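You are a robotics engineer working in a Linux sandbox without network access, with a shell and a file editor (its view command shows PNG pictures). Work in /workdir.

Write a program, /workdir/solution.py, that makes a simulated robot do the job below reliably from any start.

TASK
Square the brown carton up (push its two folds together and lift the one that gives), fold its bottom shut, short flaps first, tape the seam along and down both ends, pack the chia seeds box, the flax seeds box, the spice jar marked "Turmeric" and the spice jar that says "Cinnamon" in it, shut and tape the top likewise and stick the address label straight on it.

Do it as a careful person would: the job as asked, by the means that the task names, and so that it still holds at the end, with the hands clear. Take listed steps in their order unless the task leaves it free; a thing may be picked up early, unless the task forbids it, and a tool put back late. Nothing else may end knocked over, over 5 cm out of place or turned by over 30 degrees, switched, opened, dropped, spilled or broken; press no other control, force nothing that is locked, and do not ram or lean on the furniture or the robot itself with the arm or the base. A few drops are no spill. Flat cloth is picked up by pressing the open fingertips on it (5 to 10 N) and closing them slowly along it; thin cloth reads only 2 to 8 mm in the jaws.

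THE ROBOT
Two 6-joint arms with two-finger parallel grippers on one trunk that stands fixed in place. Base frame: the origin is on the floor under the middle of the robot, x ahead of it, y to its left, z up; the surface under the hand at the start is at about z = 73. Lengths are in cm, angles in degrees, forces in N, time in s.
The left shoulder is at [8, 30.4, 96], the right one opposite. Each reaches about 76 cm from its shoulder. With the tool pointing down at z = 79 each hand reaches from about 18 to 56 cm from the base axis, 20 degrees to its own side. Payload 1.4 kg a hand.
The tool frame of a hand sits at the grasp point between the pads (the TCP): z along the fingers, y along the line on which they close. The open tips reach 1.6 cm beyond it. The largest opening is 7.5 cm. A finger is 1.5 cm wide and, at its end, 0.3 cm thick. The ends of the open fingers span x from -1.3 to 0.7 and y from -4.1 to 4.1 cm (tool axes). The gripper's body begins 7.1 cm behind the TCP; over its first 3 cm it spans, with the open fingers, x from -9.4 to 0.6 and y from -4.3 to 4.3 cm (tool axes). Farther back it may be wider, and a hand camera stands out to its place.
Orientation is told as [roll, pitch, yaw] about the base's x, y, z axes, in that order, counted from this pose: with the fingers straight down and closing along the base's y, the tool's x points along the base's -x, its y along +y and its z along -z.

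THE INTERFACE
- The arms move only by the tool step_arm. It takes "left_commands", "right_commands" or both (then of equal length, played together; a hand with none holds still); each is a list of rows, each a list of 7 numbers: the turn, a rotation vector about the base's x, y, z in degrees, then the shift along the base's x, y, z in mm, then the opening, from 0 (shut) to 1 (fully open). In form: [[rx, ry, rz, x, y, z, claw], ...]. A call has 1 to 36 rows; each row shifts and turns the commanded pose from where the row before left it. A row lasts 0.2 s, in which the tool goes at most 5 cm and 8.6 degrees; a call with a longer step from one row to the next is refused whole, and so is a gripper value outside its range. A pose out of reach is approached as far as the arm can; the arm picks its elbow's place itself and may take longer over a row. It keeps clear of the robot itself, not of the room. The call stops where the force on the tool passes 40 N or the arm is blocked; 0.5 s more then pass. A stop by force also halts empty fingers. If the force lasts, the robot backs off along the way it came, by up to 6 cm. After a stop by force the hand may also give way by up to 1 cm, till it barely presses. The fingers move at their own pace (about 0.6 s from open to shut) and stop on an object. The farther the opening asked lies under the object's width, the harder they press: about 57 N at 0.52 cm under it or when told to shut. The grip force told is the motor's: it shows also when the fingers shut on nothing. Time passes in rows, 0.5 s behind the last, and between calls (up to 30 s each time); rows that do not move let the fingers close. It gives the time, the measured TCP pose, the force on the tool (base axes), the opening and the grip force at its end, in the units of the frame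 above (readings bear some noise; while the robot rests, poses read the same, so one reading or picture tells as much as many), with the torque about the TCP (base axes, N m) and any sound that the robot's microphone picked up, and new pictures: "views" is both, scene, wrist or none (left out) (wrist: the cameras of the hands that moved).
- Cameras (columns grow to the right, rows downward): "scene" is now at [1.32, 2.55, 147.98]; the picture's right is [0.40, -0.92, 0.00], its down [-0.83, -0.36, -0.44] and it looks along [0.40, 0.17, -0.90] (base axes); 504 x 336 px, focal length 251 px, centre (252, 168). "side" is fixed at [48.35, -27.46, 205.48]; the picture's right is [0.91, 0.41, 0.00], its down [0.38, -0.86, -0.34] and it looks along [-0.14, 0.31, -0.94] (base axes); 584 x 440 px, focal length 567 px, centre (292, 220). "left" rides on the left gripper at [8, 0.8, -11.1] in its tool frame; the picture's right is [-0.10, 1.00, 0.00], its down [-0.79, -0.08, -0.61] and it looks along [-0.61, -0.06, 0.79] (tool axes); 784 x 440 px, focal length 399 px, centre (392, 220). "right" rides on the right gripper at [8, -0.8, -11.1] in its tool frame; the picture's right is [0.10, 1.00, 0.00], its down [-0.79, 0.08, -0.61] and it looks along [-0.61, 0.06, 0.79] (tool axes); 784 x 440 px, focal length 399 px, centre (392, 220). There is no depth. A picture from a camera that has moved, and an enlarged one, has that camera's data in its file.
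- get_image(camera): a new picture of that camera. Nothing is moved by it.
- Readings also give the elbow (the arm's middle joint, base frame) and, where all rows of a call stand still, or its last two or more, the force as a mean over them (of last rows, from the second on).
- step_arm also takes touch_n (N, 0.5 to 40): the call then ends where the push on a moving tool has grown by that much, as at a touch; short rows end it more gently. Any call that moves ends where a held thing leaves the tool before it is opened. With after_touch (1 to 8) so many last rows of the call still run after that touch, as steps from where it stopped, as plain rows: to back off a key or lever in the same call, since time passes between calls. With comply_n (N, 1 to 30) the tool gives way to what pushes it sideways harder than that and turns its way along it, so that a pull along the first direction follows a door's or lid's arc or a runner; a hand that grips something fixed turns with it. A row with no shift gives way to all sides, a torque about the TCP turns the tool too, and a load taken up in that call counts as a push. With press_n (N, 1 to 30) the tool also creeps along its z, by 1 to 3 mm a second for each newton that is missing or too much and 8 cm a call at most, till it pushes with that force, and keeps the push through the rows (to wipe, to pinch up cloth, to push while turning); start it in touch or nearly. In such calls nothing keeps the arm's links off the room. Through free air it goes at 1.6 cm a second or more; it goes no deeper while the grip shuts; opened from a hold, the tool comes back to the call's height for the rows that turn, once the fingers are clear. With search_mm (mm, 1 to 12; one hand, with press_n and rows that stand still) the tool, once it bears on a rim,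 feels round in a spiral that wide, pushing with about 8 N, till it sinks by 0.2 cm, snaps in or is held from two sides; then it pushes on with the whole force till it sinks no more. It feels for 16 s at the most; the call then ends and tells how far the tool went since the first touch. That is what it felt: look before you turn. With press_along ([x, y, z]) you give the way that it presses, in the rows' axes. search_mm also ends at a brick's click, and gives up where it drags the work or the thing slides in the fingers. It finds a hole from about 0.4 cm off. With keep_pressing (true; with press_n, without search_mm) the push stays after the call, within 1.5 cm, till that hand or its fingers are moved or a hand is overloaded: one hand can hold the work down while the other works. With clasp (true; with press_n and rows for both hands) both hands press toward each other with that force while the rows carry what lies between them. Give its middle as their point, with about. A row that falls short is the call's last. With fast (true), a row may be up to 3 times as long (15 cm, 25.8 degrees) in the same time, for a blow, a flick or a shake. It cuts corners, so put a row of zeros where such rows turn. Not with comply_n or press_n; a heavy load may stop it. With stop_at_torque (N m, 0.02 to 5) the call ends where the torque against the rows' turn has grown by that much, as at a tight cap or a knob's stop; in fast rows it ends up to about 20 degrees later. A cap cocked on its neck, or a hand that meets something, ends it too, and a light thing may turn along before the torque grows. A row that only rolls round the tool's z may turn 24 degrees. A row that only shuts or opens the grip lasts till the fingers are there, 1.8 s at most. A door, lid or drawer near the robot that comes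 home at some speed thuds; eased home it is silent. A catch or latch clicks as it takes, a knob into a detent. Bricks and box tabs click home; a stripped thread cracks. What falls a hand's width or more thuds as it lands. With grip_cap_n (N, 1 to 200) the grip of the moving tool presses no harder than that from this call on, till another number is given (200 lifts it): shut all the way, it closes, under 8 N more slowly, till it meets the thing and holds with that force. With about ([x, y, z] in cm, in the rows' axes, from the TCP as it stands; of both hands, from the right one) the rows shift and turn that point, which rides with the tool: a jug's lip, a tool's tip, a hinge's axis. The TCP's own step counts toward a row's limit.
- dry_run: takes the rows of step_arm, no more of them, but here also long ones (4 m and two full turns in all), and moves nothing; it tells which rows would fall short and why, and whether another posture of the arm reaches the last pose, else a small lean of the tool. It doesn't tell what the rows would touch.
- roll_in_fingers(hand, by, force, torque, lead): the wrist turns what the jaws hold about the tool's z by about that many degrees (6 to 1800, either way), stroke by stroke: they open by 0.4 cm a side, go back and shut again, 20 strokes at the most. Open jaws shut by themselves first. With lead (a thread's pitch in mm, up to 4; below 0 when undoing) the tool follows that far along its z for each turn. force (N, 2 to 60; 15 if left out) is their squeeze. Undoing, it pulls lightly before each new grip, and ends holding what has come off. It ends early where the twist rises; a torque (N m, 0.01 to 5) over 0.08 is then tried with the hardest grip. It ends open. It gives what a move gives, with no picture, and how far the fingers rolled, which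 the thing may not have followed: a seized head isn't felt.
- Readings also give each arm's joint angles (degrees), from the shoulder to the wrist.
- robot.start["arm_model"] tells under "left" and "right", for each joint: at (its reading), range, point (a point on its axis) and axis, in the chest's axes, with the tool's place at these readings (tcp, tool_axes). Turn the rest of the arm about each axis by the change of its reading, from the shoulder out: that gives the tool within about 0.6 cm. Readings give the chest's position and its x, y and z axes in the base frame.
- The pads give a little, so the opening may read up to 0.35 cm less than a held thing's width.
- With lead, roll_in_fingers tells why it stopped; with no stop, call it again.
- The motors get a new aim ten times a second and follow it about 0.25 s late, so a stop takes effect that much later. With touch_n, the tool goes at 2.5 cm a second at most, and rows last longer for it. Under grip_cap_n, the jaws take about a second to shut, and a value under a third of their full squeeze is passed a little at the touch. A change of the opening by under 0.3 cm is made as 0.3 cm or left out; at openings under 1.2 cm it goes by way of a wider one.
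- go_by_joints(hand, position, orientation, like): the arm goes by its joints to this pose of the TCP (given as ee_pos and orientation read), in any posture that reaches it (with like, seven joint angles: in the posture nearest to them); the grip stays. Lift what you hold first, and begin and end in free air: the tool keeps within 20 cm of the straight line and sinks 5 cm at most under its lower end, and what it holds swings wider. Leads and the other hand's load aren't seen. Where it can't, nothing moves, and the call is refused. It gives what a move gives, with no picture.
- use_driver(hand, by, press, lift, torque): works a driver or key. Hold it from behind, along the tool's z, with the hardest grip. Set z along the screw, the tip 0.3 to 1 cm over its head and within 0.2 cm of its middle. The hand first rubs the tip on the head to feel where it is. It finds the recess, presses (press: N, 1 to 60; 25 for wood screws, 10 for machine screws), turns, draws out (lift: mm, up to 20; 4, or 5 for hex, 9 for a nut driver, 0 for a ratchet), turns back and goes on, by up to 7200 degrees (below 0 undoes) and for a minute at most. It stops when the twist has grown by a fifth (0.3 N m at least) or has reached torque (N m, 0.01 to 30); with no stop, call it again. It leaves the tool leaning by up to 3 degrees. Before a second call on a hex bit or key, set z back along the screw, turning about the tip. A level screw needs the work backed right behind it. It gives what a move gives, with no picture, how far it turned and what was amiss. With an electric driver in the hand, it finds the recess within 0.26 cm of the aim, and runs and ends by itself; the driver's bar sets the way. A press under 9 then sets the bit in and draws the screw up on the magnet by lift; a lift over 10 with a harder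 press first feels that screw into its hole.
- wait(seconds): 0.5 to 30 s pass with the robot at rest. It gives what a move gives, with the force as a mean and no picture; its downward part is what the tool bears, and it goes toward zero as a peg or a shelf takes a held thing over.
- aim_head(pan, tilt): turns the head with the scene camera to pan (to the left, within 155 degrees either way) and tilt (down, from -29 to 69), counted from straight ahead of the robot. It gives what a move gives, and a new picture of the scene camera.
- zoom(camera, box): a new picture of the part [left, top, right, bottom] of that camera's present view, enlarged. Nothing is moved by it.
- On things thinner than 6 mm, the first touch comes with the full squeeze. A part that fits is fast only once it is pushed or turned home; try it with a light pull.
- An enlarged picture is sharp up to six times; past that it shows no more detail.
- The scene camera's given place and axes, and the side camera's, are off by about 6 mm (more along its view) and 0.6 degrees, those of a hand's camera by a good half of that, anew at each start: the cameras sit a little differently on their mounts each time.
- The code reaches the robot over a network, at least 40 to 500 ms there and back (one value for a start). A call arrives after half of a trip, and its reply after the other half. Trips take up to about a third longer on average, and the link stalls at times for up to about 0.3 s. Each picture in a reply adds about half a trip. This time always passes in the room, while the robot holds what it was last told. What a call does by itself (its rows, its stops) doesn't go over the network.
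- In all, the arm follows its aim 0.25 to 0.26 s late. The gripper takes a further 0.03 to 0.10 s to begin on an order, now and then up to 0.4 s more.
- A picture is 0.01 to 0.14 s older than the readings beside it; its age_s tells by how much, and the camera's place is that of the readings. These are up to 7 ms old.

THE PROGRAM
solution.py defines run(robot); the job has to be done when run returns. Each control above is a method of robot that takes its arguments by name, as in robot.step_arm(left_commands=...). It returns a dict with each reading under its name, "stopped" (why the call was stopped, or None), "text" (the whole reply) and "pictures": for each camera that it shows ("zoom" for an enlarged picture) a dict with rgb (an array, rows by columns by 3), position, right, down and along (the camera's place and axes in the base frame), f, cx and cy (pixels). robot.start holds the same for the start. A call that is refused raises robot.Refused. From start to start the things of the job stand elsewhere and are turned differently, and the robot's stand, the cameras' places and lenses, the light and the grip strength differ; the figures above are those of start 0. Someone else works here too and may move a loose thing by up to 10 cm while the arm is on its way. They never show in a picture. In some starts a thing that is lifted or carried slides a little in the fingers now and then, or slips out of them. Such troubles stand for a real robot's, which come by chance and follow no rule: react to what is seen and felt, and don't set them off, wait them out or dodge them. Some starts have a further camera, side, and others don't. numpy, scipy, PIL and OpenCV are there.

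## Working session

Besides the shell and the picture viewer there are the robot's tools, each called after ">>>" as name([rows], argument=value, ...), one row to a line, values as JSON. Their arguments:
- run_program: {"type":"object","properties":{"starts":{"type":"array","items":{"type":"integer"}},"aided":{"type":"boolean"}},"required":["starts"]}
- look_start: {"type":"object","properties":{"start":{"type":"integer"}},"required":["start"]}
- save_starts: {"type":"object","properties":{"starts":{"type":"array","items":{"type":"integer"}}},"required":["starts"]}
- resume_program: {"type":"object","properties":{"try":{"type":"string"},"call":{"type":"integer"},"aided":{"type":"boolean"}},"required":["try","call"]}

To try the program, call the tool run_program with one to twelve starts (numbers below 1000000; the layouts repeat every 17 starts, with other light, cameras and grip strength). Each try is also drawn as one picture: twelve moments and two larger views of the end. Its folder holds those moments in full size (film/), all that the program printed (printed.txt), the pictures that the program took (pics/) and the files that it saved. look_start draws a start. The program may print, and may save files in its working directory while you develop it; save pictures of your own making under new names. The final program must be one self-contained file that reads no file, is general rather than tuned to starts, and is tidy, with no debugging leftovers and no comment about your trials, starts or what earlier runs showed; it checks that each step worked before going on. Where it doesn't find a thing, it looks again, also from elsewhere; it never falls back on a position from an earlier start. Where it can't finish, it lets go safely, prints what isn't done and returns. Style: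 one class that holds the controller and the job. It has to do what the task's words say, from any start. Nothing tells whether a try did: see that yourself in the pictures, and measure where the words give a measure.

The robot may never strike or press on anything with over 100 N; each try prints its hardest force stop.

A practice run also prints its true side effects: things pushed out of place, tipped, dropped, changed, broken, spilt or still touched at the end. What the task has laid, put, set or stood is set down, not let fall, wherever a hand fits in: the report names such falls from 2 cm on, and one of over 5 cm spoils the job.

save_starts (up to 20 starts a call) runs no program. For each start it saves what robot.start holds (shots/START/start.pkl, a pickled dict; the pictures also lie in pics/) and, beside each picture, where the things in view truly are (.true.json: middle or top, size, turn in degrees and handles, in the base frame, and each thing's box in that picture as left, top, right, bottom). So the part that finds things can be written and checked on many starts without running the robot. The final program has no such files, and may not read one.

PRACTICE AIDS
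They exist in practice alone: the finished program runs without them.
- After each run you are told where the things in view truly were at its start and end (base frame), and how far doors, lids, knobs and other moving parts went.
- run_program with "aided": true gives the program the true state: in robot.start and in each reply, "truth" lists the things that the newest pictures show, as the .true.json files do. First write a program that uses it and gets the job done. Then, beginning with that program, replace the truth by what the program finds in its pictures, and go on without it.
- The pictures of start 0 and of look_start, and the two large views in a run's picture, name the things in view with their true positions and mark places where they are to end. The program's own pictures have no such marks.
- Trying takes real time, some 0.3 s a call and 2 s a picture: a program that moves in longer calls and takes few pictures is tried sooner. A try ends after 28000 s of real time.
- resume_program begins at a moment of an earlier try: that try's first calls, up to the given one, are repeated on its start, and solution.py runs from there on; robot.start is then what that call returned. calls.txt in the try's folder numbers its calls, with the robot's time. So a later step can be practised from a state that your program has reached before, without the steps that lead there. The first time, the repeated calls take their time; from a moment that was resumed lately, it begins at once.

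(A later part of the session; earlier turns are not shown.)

```bash
cd /workdir; cat src/h_carry.py; for s in 51 52 54 66; do echo == $s; ./lg 082_start$s . 14 220; done
```

```text
    # ------------------------------------------------------------ moving the carton between two fingertips

    def carry_carton(self, frames, axle):
        """Tilts the carton through poses with a fingertip on each end wall; axle is their middle in the carton's frame.

        The hands turn along for most of the way; for the rest the carton swings about the fingertips.
        """
        frames = np.concatenate([frames[:1], frames[:1], frames, frames[-1:], frames[-1:]])
        gaps = np.r_[3.5, 2.2, np.full(len(frames) - 4, .25), 2.2, 3.5]
        lifts = np.r_[4, np.zeros(len(frames) - 2), 4]
        panels = moving_panels([dict(self.carton, frame=frame) for frame in frames])
        obstacles = self.obstacles(['carton']) + list(panels.values())
        yaws = np.unwrap(yaw_of(frames), period=360)
        tilts = np.degrees(np.arccos(frames[:, 2, 2].clip(0, 1)))
        lean, swing, roll, lag, turned = grid([30, 42, 54, 66], [15, 35, 55, 75], np.arange(0, 360, 30), [0, .4], [90, 75, 60, 45])
        ways, other = {}, ()
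        for hand, side in SIDE.items():
            points = axle - np.outer(side * (LENGTH / 2 + BOARD + gaps), X)
            tips = (frames[:, :3, :3] @ points[..., None])[..., 0] + frames[:, :3, 3] + np.outer(lifts, Z)
            grips = tool(np.outer(side * sin(lean), X) - np.outer(cos(lean), Z), -Y, np.zeros(3)) @ turn(Z, roll)
            headings = turn(Z, yaws - np.outer(lag, yaws - yaws[-1])) @ turn(X, swing[:, None] - np.minimum(tilts, turned[:, None]))
            cost = abs(lean - 45) / 50 + abs(swing - 45) / 150 + lag / 2 + np.interp(turned, (45, 60, 90), (.8, .2, 0))
            ways[hand] = self.choose('take hold of the carton', hand, shift(tips) @ headings @ grips[:, None],
                                     obstacles, cost, opening=0, tips=6, other=other)
            self.note('axle', hand, *[(lean[k], swing[k], roll[k], lag[k], turned[k]) for k in np.flatnonzero(((shift(tips) @ headings @ grips[:, None]) == ways[hand]).all((1, 2, 3)))[:1].tolist()])
            other = self.along(hand, ways[hand], 0)
        for hand, way in ways.items():
            self.travel(hand, way[0], 0, hold=0)
        self.confirm_carton()
        pushes = {hand: [pushing(place, 6 * SIDE[hand] * frame[:3, 0]) for place, frame in zip(way[2:-2], frames[2:-2])]
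                  for hand, way in ways.items()}
        self.follow({hand: way[1:3] for hand, way in ways.items()}, step=.8)
        self.follow({hand: way[:1] for hand, way in pushes.items()}, hold=2)
        self.follow(pushes, step=1, hold=2)
        self.follow({hand: way[-3:] for hand, way in ways.items()}, step=1)

    def tumble_carton(self, x, y):
        """Tips the standing carton a quarter turn away from the robot and sets it down at a place."""
        start = self.carton['frame']
        level = turn(Z, wrap(-90 - yaw_of(start))) @ start
        tilts, lifts = [0, 12, 24, 36, 48, 60, 70, 80, 90], [.8, 1, 1, 1, 1, .6, 0, -.3, -.3]
        middles = np.interp(tilts, (0, 60, 90), (min(start[0, 3], x), x - 2.5, x))
        frames = [shift(lift * Z) @ resting(self.carton, turn(Y, tilt) @ level, middle, y)
                  for tilt, lift, middle in zip(tilts, lifts, middles)]
        self.carry_carton(np.array([start, shift(.8 * Z) @ start, *frames]), -2.5 * Y)
        self.carton = tipped(dict(self.carton, frame=level), x, y)

    # ------------------------------------------------------------ holding the carton by a flap

    def flap_grips(self, hand, wall, states, gap, aside=0., brush=0.):
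        """Rows of poses that take an upper flap between the fingers, go with it through states and leave it.

        The hand comes in so far aside of the flap's first place, and may brush other flaps by so much.
        Returns the rows, their rating and where they grip.
        """
        half = (WIDTH if wall % 2 else LENGTH) / 2
        place, depth, lean, side = grid(np.linspace(2 - half, half - 2, 9), [3.7, 4.5, 5.2], np.arange(-75, 76, 7.5), [1, -1])
        along = np.outer(sin(lean), X) - np.outer(cos(lean), Z)
        middle = np.column_stack([place, np.full(len(place), -BOARD / 2), depth])
        grips = tool(along, np.cross(np.outer(side, Y), along), middle + TIP * along)
        flap = box(np.eye(4), (-half, -BOARD, -HEIGHT), (half, 0, FLAP))
        free = (box_distance(apply(grips, HAND_BALLS[:, :3]), flap) - HAND_BALLS[:, 3]).min(1) > .4
        backs = np.arange(3, 14, .5)
        drawn = apply(grips[:, None] @ shift(-backs[:, None] * Z), FINGER_BALLS[:, :2] @ np.array([X, Z]))
        back = backs[((box_distance(drawn, flap) - FINGER_BALLS[:, 2]).min(-1) < 1).sum(1).clip(0, len(backs) - 1)]
        states = [states[0], states[0], *states, states[-1], states[-1]]
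        flaps = np.array([flap_frame(state, wall, state['upper'][wall]) for state in states])
        flaps[:2] = flaps[:2] @ shift(aside * Y)
        ways = flaps @ grips[free, None]
        ways[:, [0, -1]] = ways[:, [0, -1]] @ shift(-back[free, None, None] * Z)
        panels = [panel for name, panel in moving_panels(states).items() if name != ('upper', wall)]
        openings = np.r_[gap, gap, np.full(len(states) - 4, BOARD), 2, 2]
        rating = self.rate(hand, ways, self.obstacles(['carton']), opening=openings, tips=4)
        hopeful = rating > -.2
        rating[hopeful] = np.minimum(rating[hopeful], self.rate(hand, ways[hopeful], panels, opening=openings, tips=4, other=()) + brush)
        return ways, rating, place[free], depth[free], lean[free]

    def take_flap(self, hand, way, gap):
        self.travel(hand, way[0], gap, hold=0)
        self.confirm_carton()
        self.move(hand, way[1], step=1.2)
        self.move(hand, way[2], opening=0, step=.3, hold=5, grip_cap_n=25)
        if not .08 < self.width(hand) < .7:
            self.leave_flap(hand, way[1::-1], gap)
            raise Trouble('did not get hold of the flap')

    def leave_flap(self, hand, way, gap=2.):
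        self.move(hand, way[-2], step=1, hold=0)
        self.grip(hand, gap, hold=2)
        self.move(hand, way[-1], step=1.5, hold=0)

    def stand_up(self, x, y, yaw):
        """Lifts the lying carton by its uppermost near flap and stands it on its far end."""
        start = self.carton['frame']
        wall = uppermost(self.carton)
        twist = wrap(yaw - yaw_of(start))
        share = np.linspace(0, 1, 10)
        middles = start[:2, 3] + np.outer(share**2, (x, y) - start[:2, 3])
        frames = [shift(1.5 * Z) @ resting(self.carton, turn(Z, twist * t**2) @ turn(start[:3, 0], -90 * t) @ start, *middle)
                  for t, middle in zip(share, middles)]
        states = [dict(self.carton, frame=frame) for frame in (*frames[1:], shift(-1.7 * Z) @ frames[-1])]
        for bend in (10, 15, 20):
            bent = dict(self.carton, upper=self.carton['upper'] - bend * np.eye(4)[wall])
            ways, rating, along, depth, _ = self.flap_grips('left', wall, [bent, *states], 3.4, 4.5 * sin(bend))
            if rating.max() > .3:
                break
        way = ways[self.best('stand the carton up', rating, abs(along) / 20 + depth / 5, lambda k: {'left': ways[k]})]
        self.take_flap('left', way, 3.4)
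        self.move('left', *way[3:-2], step=1.5, hold=2)
        self.carton = dict(self.carton, frame=shift(.2 * Z) @ states[-1]['frame'])
        self.leave_flap('left', way)

    def free_place(self, x, y, yaw):
        """The place nearest to a wished one at which the carton stands clear of the trays and the table's edge."""
        u, v = grid(np.linspace(-1, 1, 7), np.linspace(-1, 1, 7))
        rim = np.column_stack([u * (LENGTH / 2 + BOARD), v * (WIDTH / 2 + BOARD), 0 * u])
        places = np.column_stack(grid(x + np.arange(-4, 12, .5), y + np.arange(-14, 10, .5), [yaw]))
        room = np.minimum(self.floor_room(places, rim), apply(standing(*places.T), rim)[..., 0].min(1) - self.table_edge)
        return places[np.argmin(np.linalg.norm(places[:, :2] - (x, y), axis=1) + 20 * np.maximum(2.2 - room, 0))]

    def place_carton(self, x, y, yaw):
        """Leads the standing carton to a place by one of its long flaps."""
        for attempt in range(5):
            start = self.carton['frame']
            gap, twist = np.array([x, y, start[2, 3]]) - start[:3, 3], wrap(yaw - yaw_of(start), 180)
            if np.linalg.norm(gap) < 1.3 + .4 * attempt and abs(twist) < 5 + 1.5 * attempt:
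                self.face_carton(yaw)
                return
            holds = []
            for share in 1, .6, .35:
                frames = [shift(t * gap) @ turn(Z, t * twist, start[:3, 3]) @ start for t in np.linspace(0, share, 6)]
                states = [dict(self.carton, frame=frame) for frame in frames]
                for hand, wall in itertools.product(SIDE, (NEAR, FAR)):
                    ways, rating, along, depth, _ = self.flap_grips(hand, wall, states, 2.6)
                    holds.append((np.minimum(rating, .6).max() + share / 3, hand, states, ways, rating, abs(along) / 20 + depth / 5))
                if max(hold[0] for hold in holds) > .6:
                    break
            _, hand, states, ways, rating, cost = max(holds, key=lambda hold: hold[0])
            way = ways[self.best('move the carton', rating, cost, lambda k: {hand: ways[k]})]
            self.take_flap(hand, way, 2.6)
            self.move(hand, *shift(.3 * Z) @ way[3:-2], step=1, hold=2)
            self.carton = states[-1]
            self.leave_flap(hand, way)
            self.check_carton(flaps=8 * (self.carton['upper'] > 10))
        raise Trouble('could not bring the carton to its place')

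    def face_carton(self, yaw):
        """Names the standing carton's walls so that its yaw is near the given one."""
        carton = self.carton
        if abs(wrap(yaw_of(carton['frame']) - yaw)) > 90:
            self.carton = dict(moved(carton, yaw=180), upper=np.roll(carton['upper'], 2), lower=np.roll(carton['lower'], 2))
== 51
 cal 0.05 [-0.53 0.24 -0.15 -0.37 0.11 -0.62] []
 cal 0.05 [-0.4 0.28 -0.06 -0.29 0.02 -0.59] [-0.03 0 -0 0.02]
[69] 00looktablover t=184 real=278 cpu=38
 pinned 0.23 0.14
 m q=1.33 at [45.6 -5 79.8] yaw -88.2 skew 20 up [ 0 0 5 -0] [121] C=[45.7, -4.6, 73.2] yaw -88.0 tilt 0
 m q=1.33 at [46.4 -6 79.8] yaw -86.0 skew 88 up [-0 0 7 -0] [135] C=[46.3, -5.6, 73.2] yaw -86.0 tilt 0
[135] 01squaup t=418 real=533 cpu=48
[135] in ['set_upright', 'stand_up', 'best', 'best']
 TROUBLE found no way to stand the carton up
 SEARCH q=1.32 at [46.5 -6 79.8] yaw -86.1 skew 88 up [-0 -0 9 -0] [149] C=[46.3, -5.6, 73.2] yaw -86.0 tilt 0
[149] in ['set_upright', 'stand_up', 'best', 'best']
 TROUBLE found no way to stand the carton up
 SEARCH q=1.33 at [46.4 -6 79.8] yaw -86.0 skew 88 up [-0 0 7 -0] [163] C=[46.3, -5.6, 73.2] yaw -86.0 tilt 0
[163] in ['set_upright', 'stand_up', 'best', 'best']
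== 52
 cal 0.05 [-0.32 -0.13 -2.35 0.39 -0.15 -0.11] []
 cal 0.06 [-0.17 -0.1 -2.4 0.56 -0.28 -0.01] [-0.02 -0 0.02 -0 ]
[66] 00looktablover t=157 real=212 cpu=35
 pinned 0.37 0.24
 m q=1.42 at [48 -9.3 79.8] yaw -95.6 skew 19 up [-0 -0 6 -0] [105] C=[47.8, -9.3, 73.2] yaw -95.0 tilt 0
 m q=1.38 at [ 48.8 -10.8 79.8] yaw -93.2 skew 88 up [-0 -0 8 -0] [118] C=[48.2, -10.9, 73.2] yaw -93.0 tilt 0
[118] 01squaup t=336 real=396 cpu=43
[118] in ['set_upright', 'stand_up', 'best', 'best']
 TROUBLE found no way to stand the carton up
 SEARCH q=1.39 at [ 48.9 -10.9 79.8] yaw -93.3 skew 89 up [-0 -0 10 -0] [132] C=[48.2, -10.9, 73.2] yaw -93.0 tilt 0
[132] in ['set_upright', 'stand_up', 'best', 'best']
 TROUBLE found no way to stand the carton up
 SEARCH q=1.36 at [ 49 -10.8 79.8] yaw -93.2 skew 88 up [-0 -0 12 -0] [146] C=[48.2, -10.9, 73.2] yaw -93.0 tilt 0
[146] in ['set_upright', 'stand_up', 'best', 'best']
== 54
 cal 0.07 [-0.32 -0.07 -0.11 -0.22 -0.06 0.32] []
 cal 0.07 [-0 -0.17 -0.28 -0.26 -0.35 0.43] [-0.02 0.01 -0 0.01]
[66] 00looktablover t=172 real=279 cpu=37
 pinned 0.18 0.12
 m q=1.30 at [ 48.8 -12.3 79.8] yaw -89.2 skew 18 up [-0 0 4 0] [107] C=[48.3, -13.1, 73.2] yaw -90.0 tilt 0
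 m q=1.30 at [ 49.5 -13.5 79.8] yaw -85.3 skew 88 up [-0 0 5 -0] [121] C=[48.9, -14.3, 73.2] yaw -86.0 tilt 0
[121] 01squaup t=375 real=511 cpu=45
[121] in ['set_upright', 'stand_up', 'best', 'best']
 TROUBLE found no way to stand the carton up
 SEARCH q=1.31 at [ 49.5 -13.5 79.8] yaw -85.3 skew 88 up [-0 0 5 -0] [135] C=[48.9, -14.3, 73.2] yaw -86.0 tilt 0
[135] in ['set_upright', 'stand_up', 'best', 'best']
 TROUBLE found no way to stand the carton up
 SEARCH q=1.32 at [ 49.5 -13.5 79.8] yaw -85.3 skew 88 up [-0 0 5 -0] [149] C=[48.9, -14.3, 73.2] yaw -86.0 tilt 0
[149] in ['set_upright', 'stand_up', 'best', 'best']
== 66
 cal 0.05 [-0.5 -0.26 -0.5 0.23 0.57 -0.24] []
 cal 0.05 [-0.46 -0.27 -0.49 0.24 0.54 -0.2 ] [-0.01 -0 0 0.01]
[66] 00looktablover t=175 real=266 cpu=35
 pinned 0.34 0.21
 m q=1.32 at [ 50.2 -15 79.8] yaw -92.4 skew 18 up [-0 -0 7 0] [105] C=[49.6, -15.1, 73.2] yaw -92.0 tilt 0
 m q=1.28 at [ 50.9 -15.3 79.8] yaw -90.2 skew 90 up [ 0 -0 9 -0] [118] C=[49.9, -15.5, 73.2] yaw -90.0 tilt 0
[118] 01squaup t=367 real=482 cpu=43
[118] in ['set_upright', 'stand_up', 'best', 'best']
 TROUBLE found no way to stand the carton up
 SEARCH q=1.29 at [ 50.9 -15.3 79.8] yaw -90.1 skew 90 up [-0 -0 9 -0] [132] C=[49.9, -15.5, 73.2] yaw -90.0 tilt 0
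[132] in ['set_upright', 'stand_up', 'best', 'best']
 TROUBLE found no way to stand the carton up
 SEARCH q=1.30 at [ 50.9 -15.3 79.8] yaw -90.2 skew 90 up [-0 -0 9 0] [146] C=[49.9, -15.5, 73.2] yaw -90.0 tilt 0
[146] in ['set_upright', 'stand_up', 'best', 'best']
```

```bash
cd /workdir && sed -n '/def fit_carton/,$p' src/f_survey.py; cat src/b_models.py
```

```text
    def fit_carton(picture, carton, reach=2., turned=4., skew=3., flaps=0.):
        """Corrects a state's pose, skew and upper flaps, which may be off by so much. Returns how well it fits, and it."""
        def changed(values):
            return dict(moved(carton, (*values[:2], 0), values[2]), skew=carton['skew'] + values[3],
                        upper=carton['upper'] + values[4:])

        def model(values):
            return outline(carton_solids(changed(values)))

        steps = np.arange(-2 * reach, 2 * reach + .1, .6)
        offsets = np.column_stack(grid(steps, steps, [0]))
        guesses = []
        for yaw in np.linspace(-2, 2, 2 * int(turned / 2) + 1) * turned:
            scores = scan(picture, model, np.r_[0, 0, yaw, np.zeros(5)], offsets)
            guess = np.r_[offsets[scores.argmax(), :2], yaw, np.zeros(5)]
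            guesses.append((scores.max() + overlap(picture, model(guess)[1]) / 2, guess))
        guesses = [guess for _, guess in sorted(guesses, key=lambda guess: -guess[0])[:3]] + [np.zeros(8)]
        spread = np.r_[.8, .8, 3, skew, np.broadcast_to(0 if carton.get('taped') else flaps, 4)] + .01
        values, _ = fit_best([picture], model, guesses, spread, keep=2)
        doubt = 0
        for wall in () if carton.get('taped') else (uppermost(carton),) if lying(carton) else (NEAR, FAR):
            angle = flute_angle(picture, changed(values), wall)
            if angle is not None:
                values[4 + wall], spread[4 + wall] = angle - carton['upper'][wall], .01
            elif not lying(carton) and changed(values)['upper'][wall] < 65:
                doubt += .08
        values, quality = fit_model([picture], model, values, spread / 8, (.08,))
        return quality + overlap(picture, model(values)[1]) - doubt, changed(values)

    def find_carton(self, *states):
        """Searches the table for the carton, which is in one of some states or in a variant of them."""
        self.park()
        picture = self.for_carton(self.look(corners(box(np.eye(4), (18, -46, TABLE), (72, 16, TABLE + 20)))))
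        coarse, guesses = shrunk(picture, 3), []
        for state in itertools.chain(*map(variants, states)):
            state = moved(state, (WORK_SPOT - state['frame'][:3, 3]) * (1, 1, 0))
            state = moved(state, slide_over(coarse, carton_solids(state)))
            turns = [moved(state, yaw=yaw) for yaw in range(-90, 90, 10)]
            turns = [moved(turned, slide_over(coarse, carton_solids(turned))) for turned in turns]
            guesses += sorted(((overlap(coarse, carton_solids(turned)), turned) for turned in turns), key=lambda g: -g[0])[:2]
        fits = [self.fit_carton(picture, guess, .6, 2.5, 7 * (guess['lower'].min() < 80),
                                12 * (guess['upper'] < 85) * (not lying(guess)))
                for _, guess in sorted(guesses, key=lambda guess: -guess[0])[:8]]
        quality, carton = max(fits, key=lambda fit: fit[0])
        self.note('SEARCH', quality, carton)
        if quality < .9:
            raise Trouble('lost sight of the carton')
        self.carton = carton

    def check_carton(self, *others, **spreads):
        """Measures the carton. If it is not as expected it is searched for, also in other states."""
        points = np.concatenate([corners(solid) for solid in carton_solids(self.carton)])
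        self.clear_view(points)
        picture = self.for_carton(self.look(points + (points - points.mean(0)) * .25))
        quality, carton = self.fit_carton(picture, self.carton, **spreads)
        self.note('m', quality, carton)
        if quality > 1.04:
            self.carton = carton
        else:
            self.find_carton(self.carton, *others)

    def confirm(self, name, solids, model):
        """Makes sure, with the hands already near, that a thing has not been moved. Returns the picture."""
        picture = self.look(np.concatenate([corners(solid) for solid in solids]))
        picture['balls'] = picture['balls'][0], picture['balls'][1] + .3
        picture['solids'] = [solid for other in (*THINGS, 'tape gun') if other != name for solid in self.solids[other]]
        _, quality = fit_model([picture], lambda v: model(shift((*v, 0))), (0, 0), (.3, .3), (.18, .08))
        seen = edge_points(picture, model, np.eye(4), .08)[2]
        self.note('confirm', name, quality * (seen + 10) / (seen + 1e-9), int(seen))
        if seen > 60 and quality < .12 * seen / (seen + 10):
            raise Trouble(f'the {name} is no longer where it was')
        return picture

    def confirm_carton(self):
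        def model(change):
            return outline(carton_solids(dict(self.carton, frame=change @ self.carton['frame'])))

        solids = carton_solids(self.carton)
        share = overlap(self.for_carton(self.confirm('carton', solids, model)), solids)
        self.note('overlap', share)
        if share < .35:
            raise Trouble('the carton is no longer where it was')
# ---------------------------------------------------------------- the carton

# Inner measures of the carton; its frame has x along the long walls and z along the tube.
LENGTH, WIDTH, HEIGHT, BOARD, FLAP, FLUTE = 18., 13., 9.6, .35, 6.5, .772
NEAR, RIGHT, FAR, LEFT = range(4)


def wall_frames(carton):
    """A frame in the middle of each wall's inner face, with x along the wall and y pointing inwards."""
    lean = WIDTH * np.array([cos(carton['skew']), sin(carton['skew']), 0])
    first, second = np.array([(-LENGTH / 2, -WIDTH / 2, 0), (LENGTH / 2, -WIDTH / 2, 0)])
    middles = (first + second) / 2, second + lean / 2, (first + second) / 2 + lean, first + lean / 2
    headings = 0, carton['skew'], 180, carton['skew'] + 180
    return [carton['frame'] @ shift(middle) @ turn(Z, heading) for middle, heading in zip(middles, headings)]


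def flap_frame(carton, wall, angle, end=1):
    """A frame in the middle of a flap's crease, with z along the flap and y off its inner face."""
    crease = HEIGHT / 2 - BOARD * (wall % 2)
    return wall_frames(carton)[wall] @ turn(Y, 90 - 90 * end) @ shift(crease * Z) @ turn(X, -np.asarray(angle))


def carton_panels(carton):
    panels = {}
    for wall, frame in enumerate(wall_frames(carton)):
        half, crease = (WIDTH if wall % 2 else LENGTH) / 2, HEIGHT / 2 - BOARD * (wall % 2)
        panels['wall', wall] = box(frame, (-half, -BOARD, -crease), (half, 0, crease))
        for name, end in (('upper', 1), ('lower', -1)):
            panels[name, wall] = box(flap_frame(carton, wall, carton[name][wall], end),
                                     (.2 - half, -BOARD, 0), (half - .2, 0, FLAP))
    return panels


def carton_middle(carton):
    """The middle of the tube in the carton's frame."""
    return WIDTH / 2 * np.array([cos(carton['skew']), sin(carton['skew']) - 1, 0])


def carton_top(carton):
    """A frame in the middle of the shut upper flaps' outer face, with x along their seam."""
    return carton['frame'] @ shift(carton_middle(carton) + (HEIGHT / 2 + BOARD) * Z)


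def carton_solids(carton):
    return list(carton_panels(carton).values())


def moved(carton, offset=(0, 0, 0), yaw=0):
    """The carton's state after a shift and a turn about its middle."""
    return dict(carton, frame=shift(offset) @ turn(Z, yaw, apply(carton['frame'], carton_middle(carton))) @ carton['frame'])


def lying(carton):
    return abs(carton['frame'][2, 2]) < .5


def uppermost(carton):
    """The long wall of a lying carton that faces up."""
    return FAR if carton['frame'][2, 1] > 0 else NEAR


def resting(carton, frame, x, y):
    """A pose of the carton, moved so that it rests on the table with its middle over x, y."""
    points = np.concatenate([corners(solid) for solid in carton_solids(dict(carton, frame=frame))])
    return shift((x - frame[0, 3], y - frame[1, 3], TABLE - points[:, 2].min())) @ frame


def tipped(carton, x, y):
    """The state after a quarter turn away from the robot. A lying carton's upper flaps are those that point at the robot."""
    frame = resting(carton, turn(carton['frame'][:3, 0], -90) @ carton['frame'], x, y)
    if lying(carton):
        return dict(carton, frame=frame)
    opposite = [FAR, RIGHT, NEAR, LEFT]
    return {'frame': frame @ turn(X, 180), 'skew': 90, 'upper': carton['lower'][opposite], 'lower': carton['upper'][opposite]}


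def variants(carton):
    """The states that a carton may be in if its creases have not kept or taken their bends."""
    rigid = carton['lower'].min() > 80
    if lying(carton):
        return [dict(carton, skew=skew) for skew in ([90] if rigid else [2, 20, 38, 55, 72, 88, 110])]
    if carton.get('taped'):
        return [carton]
    uppers = carton['upper'], (0, 0, 0, 0), (0, 60, 0, 60), (0, 88, 42, 88), (42, 88, 42, 88), (90, 90, 90, 90)
    return [dict(carton, skew=skew, upper=np.array(upper, float))
            for skew in ([90] if rigid else [45, 65, 88, 112]) for upper in uppers if abs(skew - 90) < 10 or max(upper) < 70]


def moving_panels(cartons):
    """The panels of a carton that passes through several states, each with one pose for each state."""
    states = [carton_panels(carton) for carton in cartons]
    return {name: (np.array([state[name][0] for state in states]), half) for name, (_, half) in states[0].items()}


def lying_carton(x, y, yaw, skew):
    """The carton on its front wall, whose middle is at x, y."""
    frame = standing(x, y, yaw, TABLE + BOARD + WIDTH / 2) @ turn(X, 90)
    return {'frame': frame, 'skew': skew, 'upper': np.zeros(4), 'lower': np.zeros(4)}


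def outline(solids):
    """Boxes as a model to fit: their edges and themselves."""
    solids = list(solids)
    return np.concatenate([box_edges(solid) for solid in solids]), solids


def drum(frame, radius, low, high):
    """A cylinder round a frame's z as a model to fit."""
    edges = np.concatenate([ring_edges(frame, z * Z, radius) for z in (low, high)])
    half = .97 * radius * np.array([cos(22.5), sin(22.5)])
    return edges, [box(frame @ turn(Z, angle), (*-half, low), (*half, high)) for angle in (0, 45, 90, 135)]


def joined(*models):
    return np.concatenate([edges for edges, _ in models]), [solid for _, solids in models for solid in solids]



# ---------------------------------------------------------------- the other things

TRAY_SIZE, TRAY_FLOOR = (24., 35.), TABLE + .5
PACKET_SIZE, JAR_RADIUS, GOODS_HEIGHT = (5.6, 3.6), 2.15, 7.4
LABEL_SIZE, FEEDER_HEIGHT = (9., 5.8), 7.5
# The tape gun lies on its side, with x towards its nose; it tapes with its -y ahead.
GUN_LEVEL, GUN_WEIGHT, TAPING_LEAN = TRAY_FLOOR + 2.9, 4.5, 20
ROLL, ROLLER, ROLLER_RADIUS = np.array([3.7, .7, 0]), np.array([14.2, -5.22, 0]), 1.05
ROLLER_END = LENGTH / 2 + BOARD + ROLLER_RADIUS  # from the carton's middle to the roller on an end wall


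def slab(frame, size, height):
    return box(frame, (-size[0] / 2, -size[1] / 2, 0), (size[0] / 2, size[1] / 2, height))


def tray_model(values):
    return outline([slab(standing(*values), TRAY_SIZE, .9)])


def packet_model(values, floor=TRAY_FLOOR):
    return outline([slab(standing(*values, floor), np.subtract(PACKET_SIZE, .2), GOODS_HEIGHT - .1)])


def jar_model(values, floor=TRAY_FLOOR):
    frame = standing(*values[:2], 0, floor)
    return joined(drum(frame, JAR_RADIUS, .1, 4.6), drum(frame, 1.95, 5.5, 7.3))


def goods_solid(jar, frame):
    return slab(frame, (4.1, 4.1) if jar else PACKET_SIZE, GOODS_HEIGHT)


def goods_load(jar, grip):
    """What a hand has to know of a jar or packet that it holds."""
    if jar:
        balls = np.array([(0, 0, z, JAR_RADIUS) for z in (.8, 3, 5.2)])
    else:
        balls = np.array([(2.1 * x, 1.1 * y, z, .8) for x in (1, -1) for y in (1, -1) for z in (.5, 3.7, 6.8)])
    frame = np.linalg.inv(grip)
    return {'frame': frame, 'weight': 1., 'centre': apply(frame, 3.5 * Z),
            'balls': np.column_stack([apply(frame, balls[:, :3]), balls[:, 3]])}


def feeder_model(values, floor=TRAY_FLOOR):
    """The label, whose free end points along x, and the feeder under it."""
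    frame = standing(*values, floor + FEEDER_HEIGHT)
    return outline([slab(frame, LABEL_SIZE, .02), box(frame, (-9.75, -6, -FEEDER_HEIGHT), (2.05, 6, 0))])


def label_model(frame, droop=0):
    """The label's rim, with its nose drooping by so much."""
    x = np.linspace(.5, -.5, 5)
    side = np.column_stack([x * LABEL_SIZE[0], 0 * x + LABEL_SIZE[1] / 2, -droop * (.5 - x)**1.5])
    rim = apply(frame, np.vstack([side, side[::-1] * (1, -1, 1)]))
    return np.stack([rim, np.roll(rim, 1, 0)], 1), []


def label_load(grip):
    """What a hand has to know of the label that it holds."""
    balls = np.array([(x, y, -.3, .6) for x in (-4, -1.5, 1) for y in (-2.4, 0, 2.4)])
    frame = np.linalg.inv(grip)
    return {'name': 'label', 'frame': frame, 'weight': 0, 'centre': np.zeros(3),
            'balls': np.column_stack([apply(frame, balls[:, :3]), balls[:, 3]])}


def gun_model(frame):
    return joined(drum(frame @ shift(ROLL), 5.42, -2.43, 2.43), drum(frame @ shift(ROLL), 3.85, -2.45, 2.45),
                  drum(frame @ shift(ROLLER), 1., -2.68, 2.68), outline([box(frame, (-15.25, -3, -1.4), (-2.4, -1, 1.4))]))


def gun_solids(frame):
    return [box(frame, (-1.7, -4.8, -2.9), (9.2, 6.2, 2.9)), box(frame, (-15.3, -3, -1.4), (-1.7, -1, 1.4)),
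            box(frame, (8, -6.3, -2.9), (15.3, 0, 2.9))]


def gun_grip(camera_side, lean, place):
    """A hand's pose in the gun's frame as it holds the handle, with its camera towards the nose (1) or away (-1)."""
    along = np.multiply.outer(sin(lean), X) - np.multiply.outer(cos(lean), Z)
    return tool(along, camera_side * X, np.multiply.outer(place, X) + (0, -2, -.2) + TIP * along)


def gun_load(grip):
    """What a hand has to know of the gun that it holds: its pose, weight, centre and balls that fill it."""
    balls = np.array([(*ROLL + 2.9 * np.array([cos(a), sin(a), 0]), 3.1) for a in range(0, 360, 60)]
                     + [(x, -2, 0, 1.6) for x in (-14, -11, -8, -5, -2)]
                     + [(x, y, z, 1.2) for x, y in (ROLLER[:2], (11.5, -4), (14, -2.5), (11.5, -1)) for z in (-1.7, 1.7)])
    frame = np.linalg.inv(grip)
    return {'name': 'tape gun', 'frame': frame, 'weight': GUN_WEIGHT, 'centre': apply(frame, X),
            'balls': np.column_stack([apply(frame, balls[:, :3]), balls[:, 3]])}


def lying_gun_model(values):
    return gun_model(standing(*values, GUN_LEVEL))


# For each thing: the level of its top, the top's tones against the tray's, its model and the turns to try.
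THINGS = {
    'label': (TRAY_FLOOR + FEEDER_HEIGHT, (.2, .12, -.02), feeder_model, range(0, 360, 15)),
    'chia seeds box': (TRAY_FLOOR + GOODS_HEIGHT, (-.3, .3, -.33), packet_model, range(0, 180, 15)),
    'flax seeds box': (TRAY_FLOOR + GOODS_HEIGHT, (.2, .13, .01), packet_model, range(0, 180, 15)),
    'turmeric jar': (TRAY_FLOOR + 7.3, (-.32, -1.4, .55), jar_model, [0]),
    'cinnamon jar': (TRAY_FLOOR + 7.3, (-.8, -.52, -.03), jar_model, [0])}
# Where each of the goods is to stand in the carton, along and across it.
PLACES = {'chia seeds box': (3.3, 2.4), 'flax seeds box': (-3.3, 2.4), 'turmeric jar': (3.3, -3.5), 'cinnamon jar': (-3.3, -3.5)}
JARS = 'turmeric jar', 'cinnamon jar'
WORK_SPOT = np.array([42, -18, TABLE])
# Where (x, y, yaw) the arms are best able to work on the standing carton.
FOLDING_PLACE, TAPING_PLACE, PACKING_PLACE = (40, -16, -85), (47.5, -18, -47), (34.5, -11, -100)
```

```bash
cd /workdir && cat S.py; cat tools/data.py; cat py; cat lg
```

```text
"""from S import * : the program's code for offline work"""
import glob as _g, sys as _s
_src=''.join(open(f).read() for f in sorted(_g.glob('/workdir/src/[a-y]_*.py')))+'\n\nSTATE=None\n'+open('/workdir/dev/wrap.py').read()
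open('/tmp/S_src.py','w').write(_src)
exec(compile(_src,'/tmp/S_src.py','exec'))
import glob, json, os, sys
from PIL import Image
def loadpic(f):
    d=json.load(open(f.replace('.png','.json')))
    d={k:(np.array(v) if isinstance(v,list) else v) for k,v in d.items()}
    d['rgb']=np.array(Image.open(f).convert('RGB')); return d
def sheet(ims,cols,scale=1,out='/workdir/view/a.png'):
    ims=[cv2.resize(i,None,fx=scale,fy=scale,interpolation=cv2.INTER_AREA if scale<1 else cv2.INTER_CUBIC) for i in ims]
    ims=[i if i.ndim==3 else np.dstack([i]*3) for i in ims]
    h=max(i.shape[0] for i in ims); w=max(i.shape[1] for i in ims); rows=-(-len(ims)//cols)
    M=np.zeros((h*rows,w*cols,3),np.uint8)
    for k,i in enumerate(ims): M[k//cols*h:k//cols*h+i.shape[0],k%cols*w:k%cols*w+i.shape[1]]=i
    Image.fromarray(M).save(out)
def label(im,t): 
    im=np.ascontiguousarray(im); cv2.putText(im,str(t),(3,22),0,.8,(0,0,0),4); cv2.putText(im,str(t),(3,22),0,.8,(255,255,0),2); return im
if os.path.exists('/workdir/view/a.png'): os.remove('/workdir/view/a.png')
def truth(s):
    T={}
    for f in glob.glob(f'/workdir/shots/{s%17}/pics/*.true.json'):
        for t in json.load(open(f))['things']:
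            if t not in T.setdefault(t['name'],[]) and all(t.get('centre')!=u.get('centre') for u in T[t['name']]): T[t['name']].append(t)
    return T
def latest(s,name): return fetch(sorted(glob.glob(f'/workdir/runs/*_start{s}/{name}.pkl'))[-1])
def draw(pic,model,values,im=None,col=(0,255,255),crop=3):
    im=pic['rgb'].copy() if im is None else im; edges,solids=model(np.array(values,float))
    P=np.concatenate([np.linspace(a,b,max(2,int(np.linalg.norm(b-a)/.45))) for a,b in edges])
    P=P[~hidden(pic['position'],P,solids+pic.get('solids',[]),pic.get('balls'))]; uv=project(pic,P)
    for u,v in uv:
        if 0<=u<im.shape[1]-1 and 0<=v<im.shape[0]-1: im[int(round(v)),int(round(u))]=col; 
    if crop is None: return im
    m=crop*pic['f']/80; lo=np.maximum(uv.min(0)-m,0).astype(int); hi=(uv.max(0)+m).astype(int)
    return im[lo[1]:hi[1],lo[0]:hi[0]]
class Still:
    def __init__(s,start): s.start=pickle.load(open(f'/workdir/shots/{start%17}/start.pkl','rb'))
def mosaic(run, numbers, b=None):
    """stitches stored zoom tiles (picture numbers) as photo() does"""
    T=[loadpic(f'/workdir/runs/{run}/pics/{n:03d}_zoom.png') for n in numbers]
    cx=max(t['cx'] for t in T); cy=max(t['cy'] for t in T); h,w=T[0]['rgb'].shape[:2]
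    O=[(int(round(cx-t['cx'])),int(round(cy-t['cy']))) for t in T]
    im=np.full((max(o[1] for o in O)+h,max(o[0] for o in O)+w,3),np.nan,np.float32)
    for t,(l,u) in zip(T,O):
        part=t['rgb'].astype(np.float32); win=im[u:u+h,l:l+w]; sh=(win.max(-1)<245)&(part.max(-1)<245)
        win[:]=part*win[sh].sum(0)/part[sh].sum(0) if sh.sum()>50 else part
    im*=min(1.6,235/np.percentile(im,99.5)); p=dict(T[0],rgb=im.clip(0,255).astype(np.uint8),cx=cx,cy=cy)
    return seen_from(p,camera_pose(p)@b.head_error) if b else p
def bot(run, call):
    b=Dev(Still(0)); d=fetch(glob.glob(f'/workdir/runs/{run}/st_{call:04d}*')[0]); b.__dict__.update(d); return b
from S import *
import re
def samples(run):
    """(bot, picture, logged fit, truth text) for each logged measurement of the carton"""
    calls=[l.split()[-1] for l in open(f'runs/{run}/calls.txt')]
    Z_=sorted(int(f.split('/')[-1].split('_')[0]) for f in glob.glob(f'runs/{run}/pics/*_zoom.png'))
    zi=np.cumsum([c=='zoom' for c in calls])-1
    sts=sorted(int(f.split('st_')[-1][:4]) for f in glob.glob(f'runs/{run}/st_*'))
    for l in open(f'runs/{run}/log.txt'):
        m=re.match(r'\s+(m|SEARCH) q=(\S+) at \[(.*?)\] yaw (\S+) skew (\S+) up \[(.*?)\] \[(\d+)\](.*)',l)
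        if not m: continue
        n=int(m[7]); k=n-2; N=[]
        while calls[k]=='zoom': N.insert(0,Z_[zi[k]]); k-=1
        if not N: continue
        st=max(s for s in sts if s<=n or s==sts[0]); b=bot(run,st); stage=sts.index(max([s for s in sts if s<n] or sts[:1]))+1
        p=np.array(m[3].split(),float); yaw=float(m[4]); lying=abs(p[2]-79.85)<.3
        f=shift(p)@turn(Z,yaw)@(turn(X,90) if lying else np.eye(4))
        b.carton=dict(frame=f,skew=float(m[5]),upper=np.array(m[6].split(),float),lower=np.full(4,90.*(stage>=6 and (lying or p[2]<80))))
        yield b,mosaic(run,N,b),dict(run=run,call=n,q=float(m[2]),kind=m[1],truth=m[8],stage=stage)
#!/bin/bash
# runs a script with S importable
PYTHONPATH=/workdir:$PYTHONPATH exec python3 "$@"
#!/bin/bash
# lg run_start from_pattern lines : compact log
sed -n "/$2/,\$p" /workdir/runs/$1/log.txt | grep -v "^   roll\|^   confirm\|^   overlap\|^   check\|^   width\|^   down" | sed 's/; the commanded pose.*//; s/"left joints allow.*//; s/\.\]/]/g; s/\. / /g; s/  */ /g' | cut -c1-${4:-190} | head -${3:-30}
```

```bash
cd /workdir && sed -n '/def flute_angle/,/^def [a-z]/p' src/b_vision.py; cat > /tmp/a.py <<'EOF'
from tools.data import *
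for run in ['079_start47','082_start51','082_start52','082_start54','082_start64','082_start60','082_start56','082_start62']:
    for b,p,i in samples(run):
        if lying(b.carton) and b.carton['skew']>70:
            c=dict(b.carton,upper=np.zeros(4))
            print(run,i['call'],i['kind'],'logged',b.carton['upper'],'flute',flute_angle(b.for_carton(p),c,uppermost(c)),i['truth'][:110])
EOF
./py /tmp/a.py
```

```text
def flute_angle(picture, carton, wall):
    """The angle of an upper long flap at which the flutes of its cut edge show; None if they show at none."""
    angles, places = np.arange(-50., 71), np.arange(-8.5, 8.5, .13)
    pixels = project(picture, apply(flap_frame(carton, wall, angles), np.outer(places, X) + (0, -BOARD / 2, FLAP)))
    changes = np.diff(tones(sample(picture['rgb'], pixels))[..., 0]).clip(-.3, .3)
    free = sample(uncovered(picture), pixels)[:, 1:]
    clearness = abs(changes * free @ np.exp(2j * np.pi * places[1:] / FLUTE)) / (free.sum(1) + 15)
    return angles[clearness.argmax()] if clearness.max() > .025 else None


def shrunk(picture, factor):
079_start47 122 m logged [-0. -0. -0.  0.] flute 1.0   C=[52.4, -8.1, 73.2] yaw -83.0 tilt 0
079_start47 136 m logged [-0. -0. -0.  0.] flute 1.0   C=[53.6, -9.7, 73.2] yaw -79.0 tilt 0
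079_start47 314 m logged [ 0.  0.  0. -0.] flute -24.0   C=[49.4, -16.3, 86.5] yaw -90.0 tilt 180 backB=90 frontB=90 frontT=-26 leftB=90 rightW=90
079_start47 339 SEARCH logged [0. 0. 0. 0.] flute -24.0   C=[51.2, -16.9, 86.5] yaw -88.0 tilt 180
079_start47 363 SEARCH logged [-0.  0.  0.  0.] flute None   C=[50.2, -16.7, 86.5] yaw -90.0 tilt 180
082_start51 135 m logged [-0.  0.  7. -0.] flute 6.0   C=[46.3, -5.6, 73.2] yaw -86.0 tilt 0
082_start51 149 SEARCH logged [-0. -0.  9. -0.] flute 8.0   C=[46.3, -5.6, 73.2] yaw -86.0 tilt 0
082_start51 163 SEARCH logged [-0.  0.  7. -0.] flute 6.0   C=[46.3, -5.6, 73.2] yaw -86.0 tilt 0
082_start51 177 SEARCH logged [-0. -0.  9. -0.] flute 8.0   C=[46.3, -5.6, 73.2] yaw -86.0 tilt 0
082_start51 191 SEARCH logged [-0.  0.  7. -0.] flute 6.0   C=[46.3, -5.6, 73.2] yaw -86.0 tilt 0
082_start52 118 m logged [-0. -0.  8. -0.] flute 7.0   C=[48.2, -10.9, 73.2] yaw -93.0 tilt 0
082_start52 132 SEARCH logged [-0. -0. 10. -0.] flute 9.0   C=[48.2, -10.9, 73.2] yaw -93.0 tilt 0
082_start52 146 SEARCH logged [-0. -0. 12. -0.] flute 11.0   C=[48.2, -10.9, 73.2] yaw -93.0 tilt 0
082_start52 160 SEARCH logged [-0.  0. 14. -0.] flute 14.0   C=[48.2, -10.9, 73.2] yaw -93.0 tilt 0
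082_start52 174 SEARCH logged [-0. -0. 17. -0.] flute 42.0   C=[48.2, -10.9, 73.2] yaw -93.0 tilt 0
082_start54 121 m logged [-0.  0.  5. -0.] flute 5.0   C=[48.9, -14.3, 73.2] yaw -86.0 tilt 0
082_start54 135 SEARCH logged [-0.  0.  5. -0.] flute 5.0   C=[48.9, -14.3, 73.2] yaw -86.0 tilt 0
082_start54 149 SEARCH logged [-0.  0.  5. -0.] flute 5.0   C=[48.9, -14.3, 73.2] yaw -86.0 tilt 0
082_start54 163 SEARCH logged [-0.  0.  5.  0.] flute 5.0   C=[48.9, -14.3, 73.2] yaw -86.0 tilt 0
082_start54 177 SEARCH logged [-0.  0.  5. -0.] flute 5.0   C=[48.9, -14.3, 73.2] yaw -86.0 tilt 0
082_start64 116 m logged [ 0. -0.  4.  0.] flute 3.0   C=[52.0, -8.6, 73.2] yaw -89.0 tilt 0
082_start64 151 m logged [ 0. -0. 55.  0.] flute 52.0   C=[50.6, -8.4, 73.2] yaw -115.0 tilt 0
082_start64 159 m logged [ 0. -0. 55.  0.] flute None   C=[50.6, -8.4, 73.2] yaw -115.0 tilt 0
082_start64 172 m logged [ 0. -0. 14. -0.] flute 13.0   C=[50.5, -8.4, 73.2] yaw -114.0 tilt 0
082_start64 180 m logged [ 0. -0. 50. -0.] flute 49.0   C=[50.5, -8.4, 73.2] yaw -113.0 tilt 0
082_start64 188 m logged [-0. -0. 47. -0.] flute 46.0   C=[50.5, -8.3, 73.2] yaw -113.0 tilt 0
082_start64 196 m logged [ 0. -0.  2. -0.] flute 2.0   C=[50.5, -8.2, 73.2] yaw -113.0 tilt 0
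082_start64 224 m logged [-0. -0. 14. -0.] flute 16.0   C=[50.3, -8.2, 73.2] yaw -112.0 tilt 0
082_start64 232 m logged [-0. -0. 46.  0.] flute 46.0   C=[50.3, -8.1, 73.2] yaw -111.0 tilt 0
082_start64 245 m logged [-0. -0.  5. -0.] flute 4.0   C=[50.1, -7.8, 73.2] yaw -109.0 tilt 0
082_start64 253 m logged [-0. -0. 58.  0.] flute 58.0   C=[50.1, -7.9, 73.2] yaw -109.0 tilt 0
082_start64 266 m logged [ 0. -0.  6. -0.] flute 4.0   C=[50.0, -8.0, 73.2] yaw -108.0 tilt 0
082_start64 297 m logged [-0.  0. 12. -0.] flute 12.0   C=[49.7, -8.2, 73.2] yaw -106.0 tilt 0
082_start60 149 m logged [ 0. -0.  8.  0.] flute 8.0   C=[51.0, -14.5, 73.2] yaw -87.0 tilt 0
082_start60 164 SEARCH logged [ 0. -0.  6.  0.] flute 6.0   C=[51.0, -14.5, 73.2] yaw -87.0 tilt 0
082_start60 184 SEARCH logged [ 0. -0.  8.  0.] flute 9.0   C=[49.6, -13.7, 73.2] yaw -80.0 tilt 0
082_start60 194 m logged [ 0. -0. 13. -0.] flute 13.0   C=[50.1, -13.1, 73.2] yaw -104.0 tilt 0
082_start60 225 SEARCH logged [-0.  0.  7. -0.] flute 7.0   C=[50.3, -13.3, 73.2] yaw -106.0 tilt 0
082_start60 417 m logged [ 0. -0.  4. -0.] flute 4.0   C=[49.7, -16.8, 86.5] yaw -88.0 tilt 180 frontB=90 leftB=90 rightB=90 rightW=90
082_start56 121 m logged [-0. -0.  3.  0.] flute 2.0   C=[48.0, -13.8, 73.2] yaw -90.0 tilt 0
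082_start56 135 m logged [ 0. -0.  3. -0.] flute 3.0   C=[48.4, -14.4, 73.2] yaw -88.0 tilt 0
082_start56 318 m logged [-0. -0.  4.  0.] flute 4.0   C=[49.5, -16.1, 86.5] yaw -88.0 tilt 180 backB=90 frontB=90 leftB=90 rightB=90 rightW=90
082_start62 119 m logged [-0.  0.  5. -0.] flute 5.0   C=[48.1, -8.9, 73.2] yaw -84.0 tilt 0
082_start62 128 m logged [-0.  0.  5. -0.] flute 3.0   C=[48.1, -8.9, 73.2] yaw -85.0 tilt 0/workdir/S.py:49: RuntimeWarning: invalid value encountered in cast
  im*=min(1.6,235/np.percentile(im,99.5)); p=dict(T[0],rgb=im.clip(0,255).astype(np.uint8),cx=cx,cy=cy)
```

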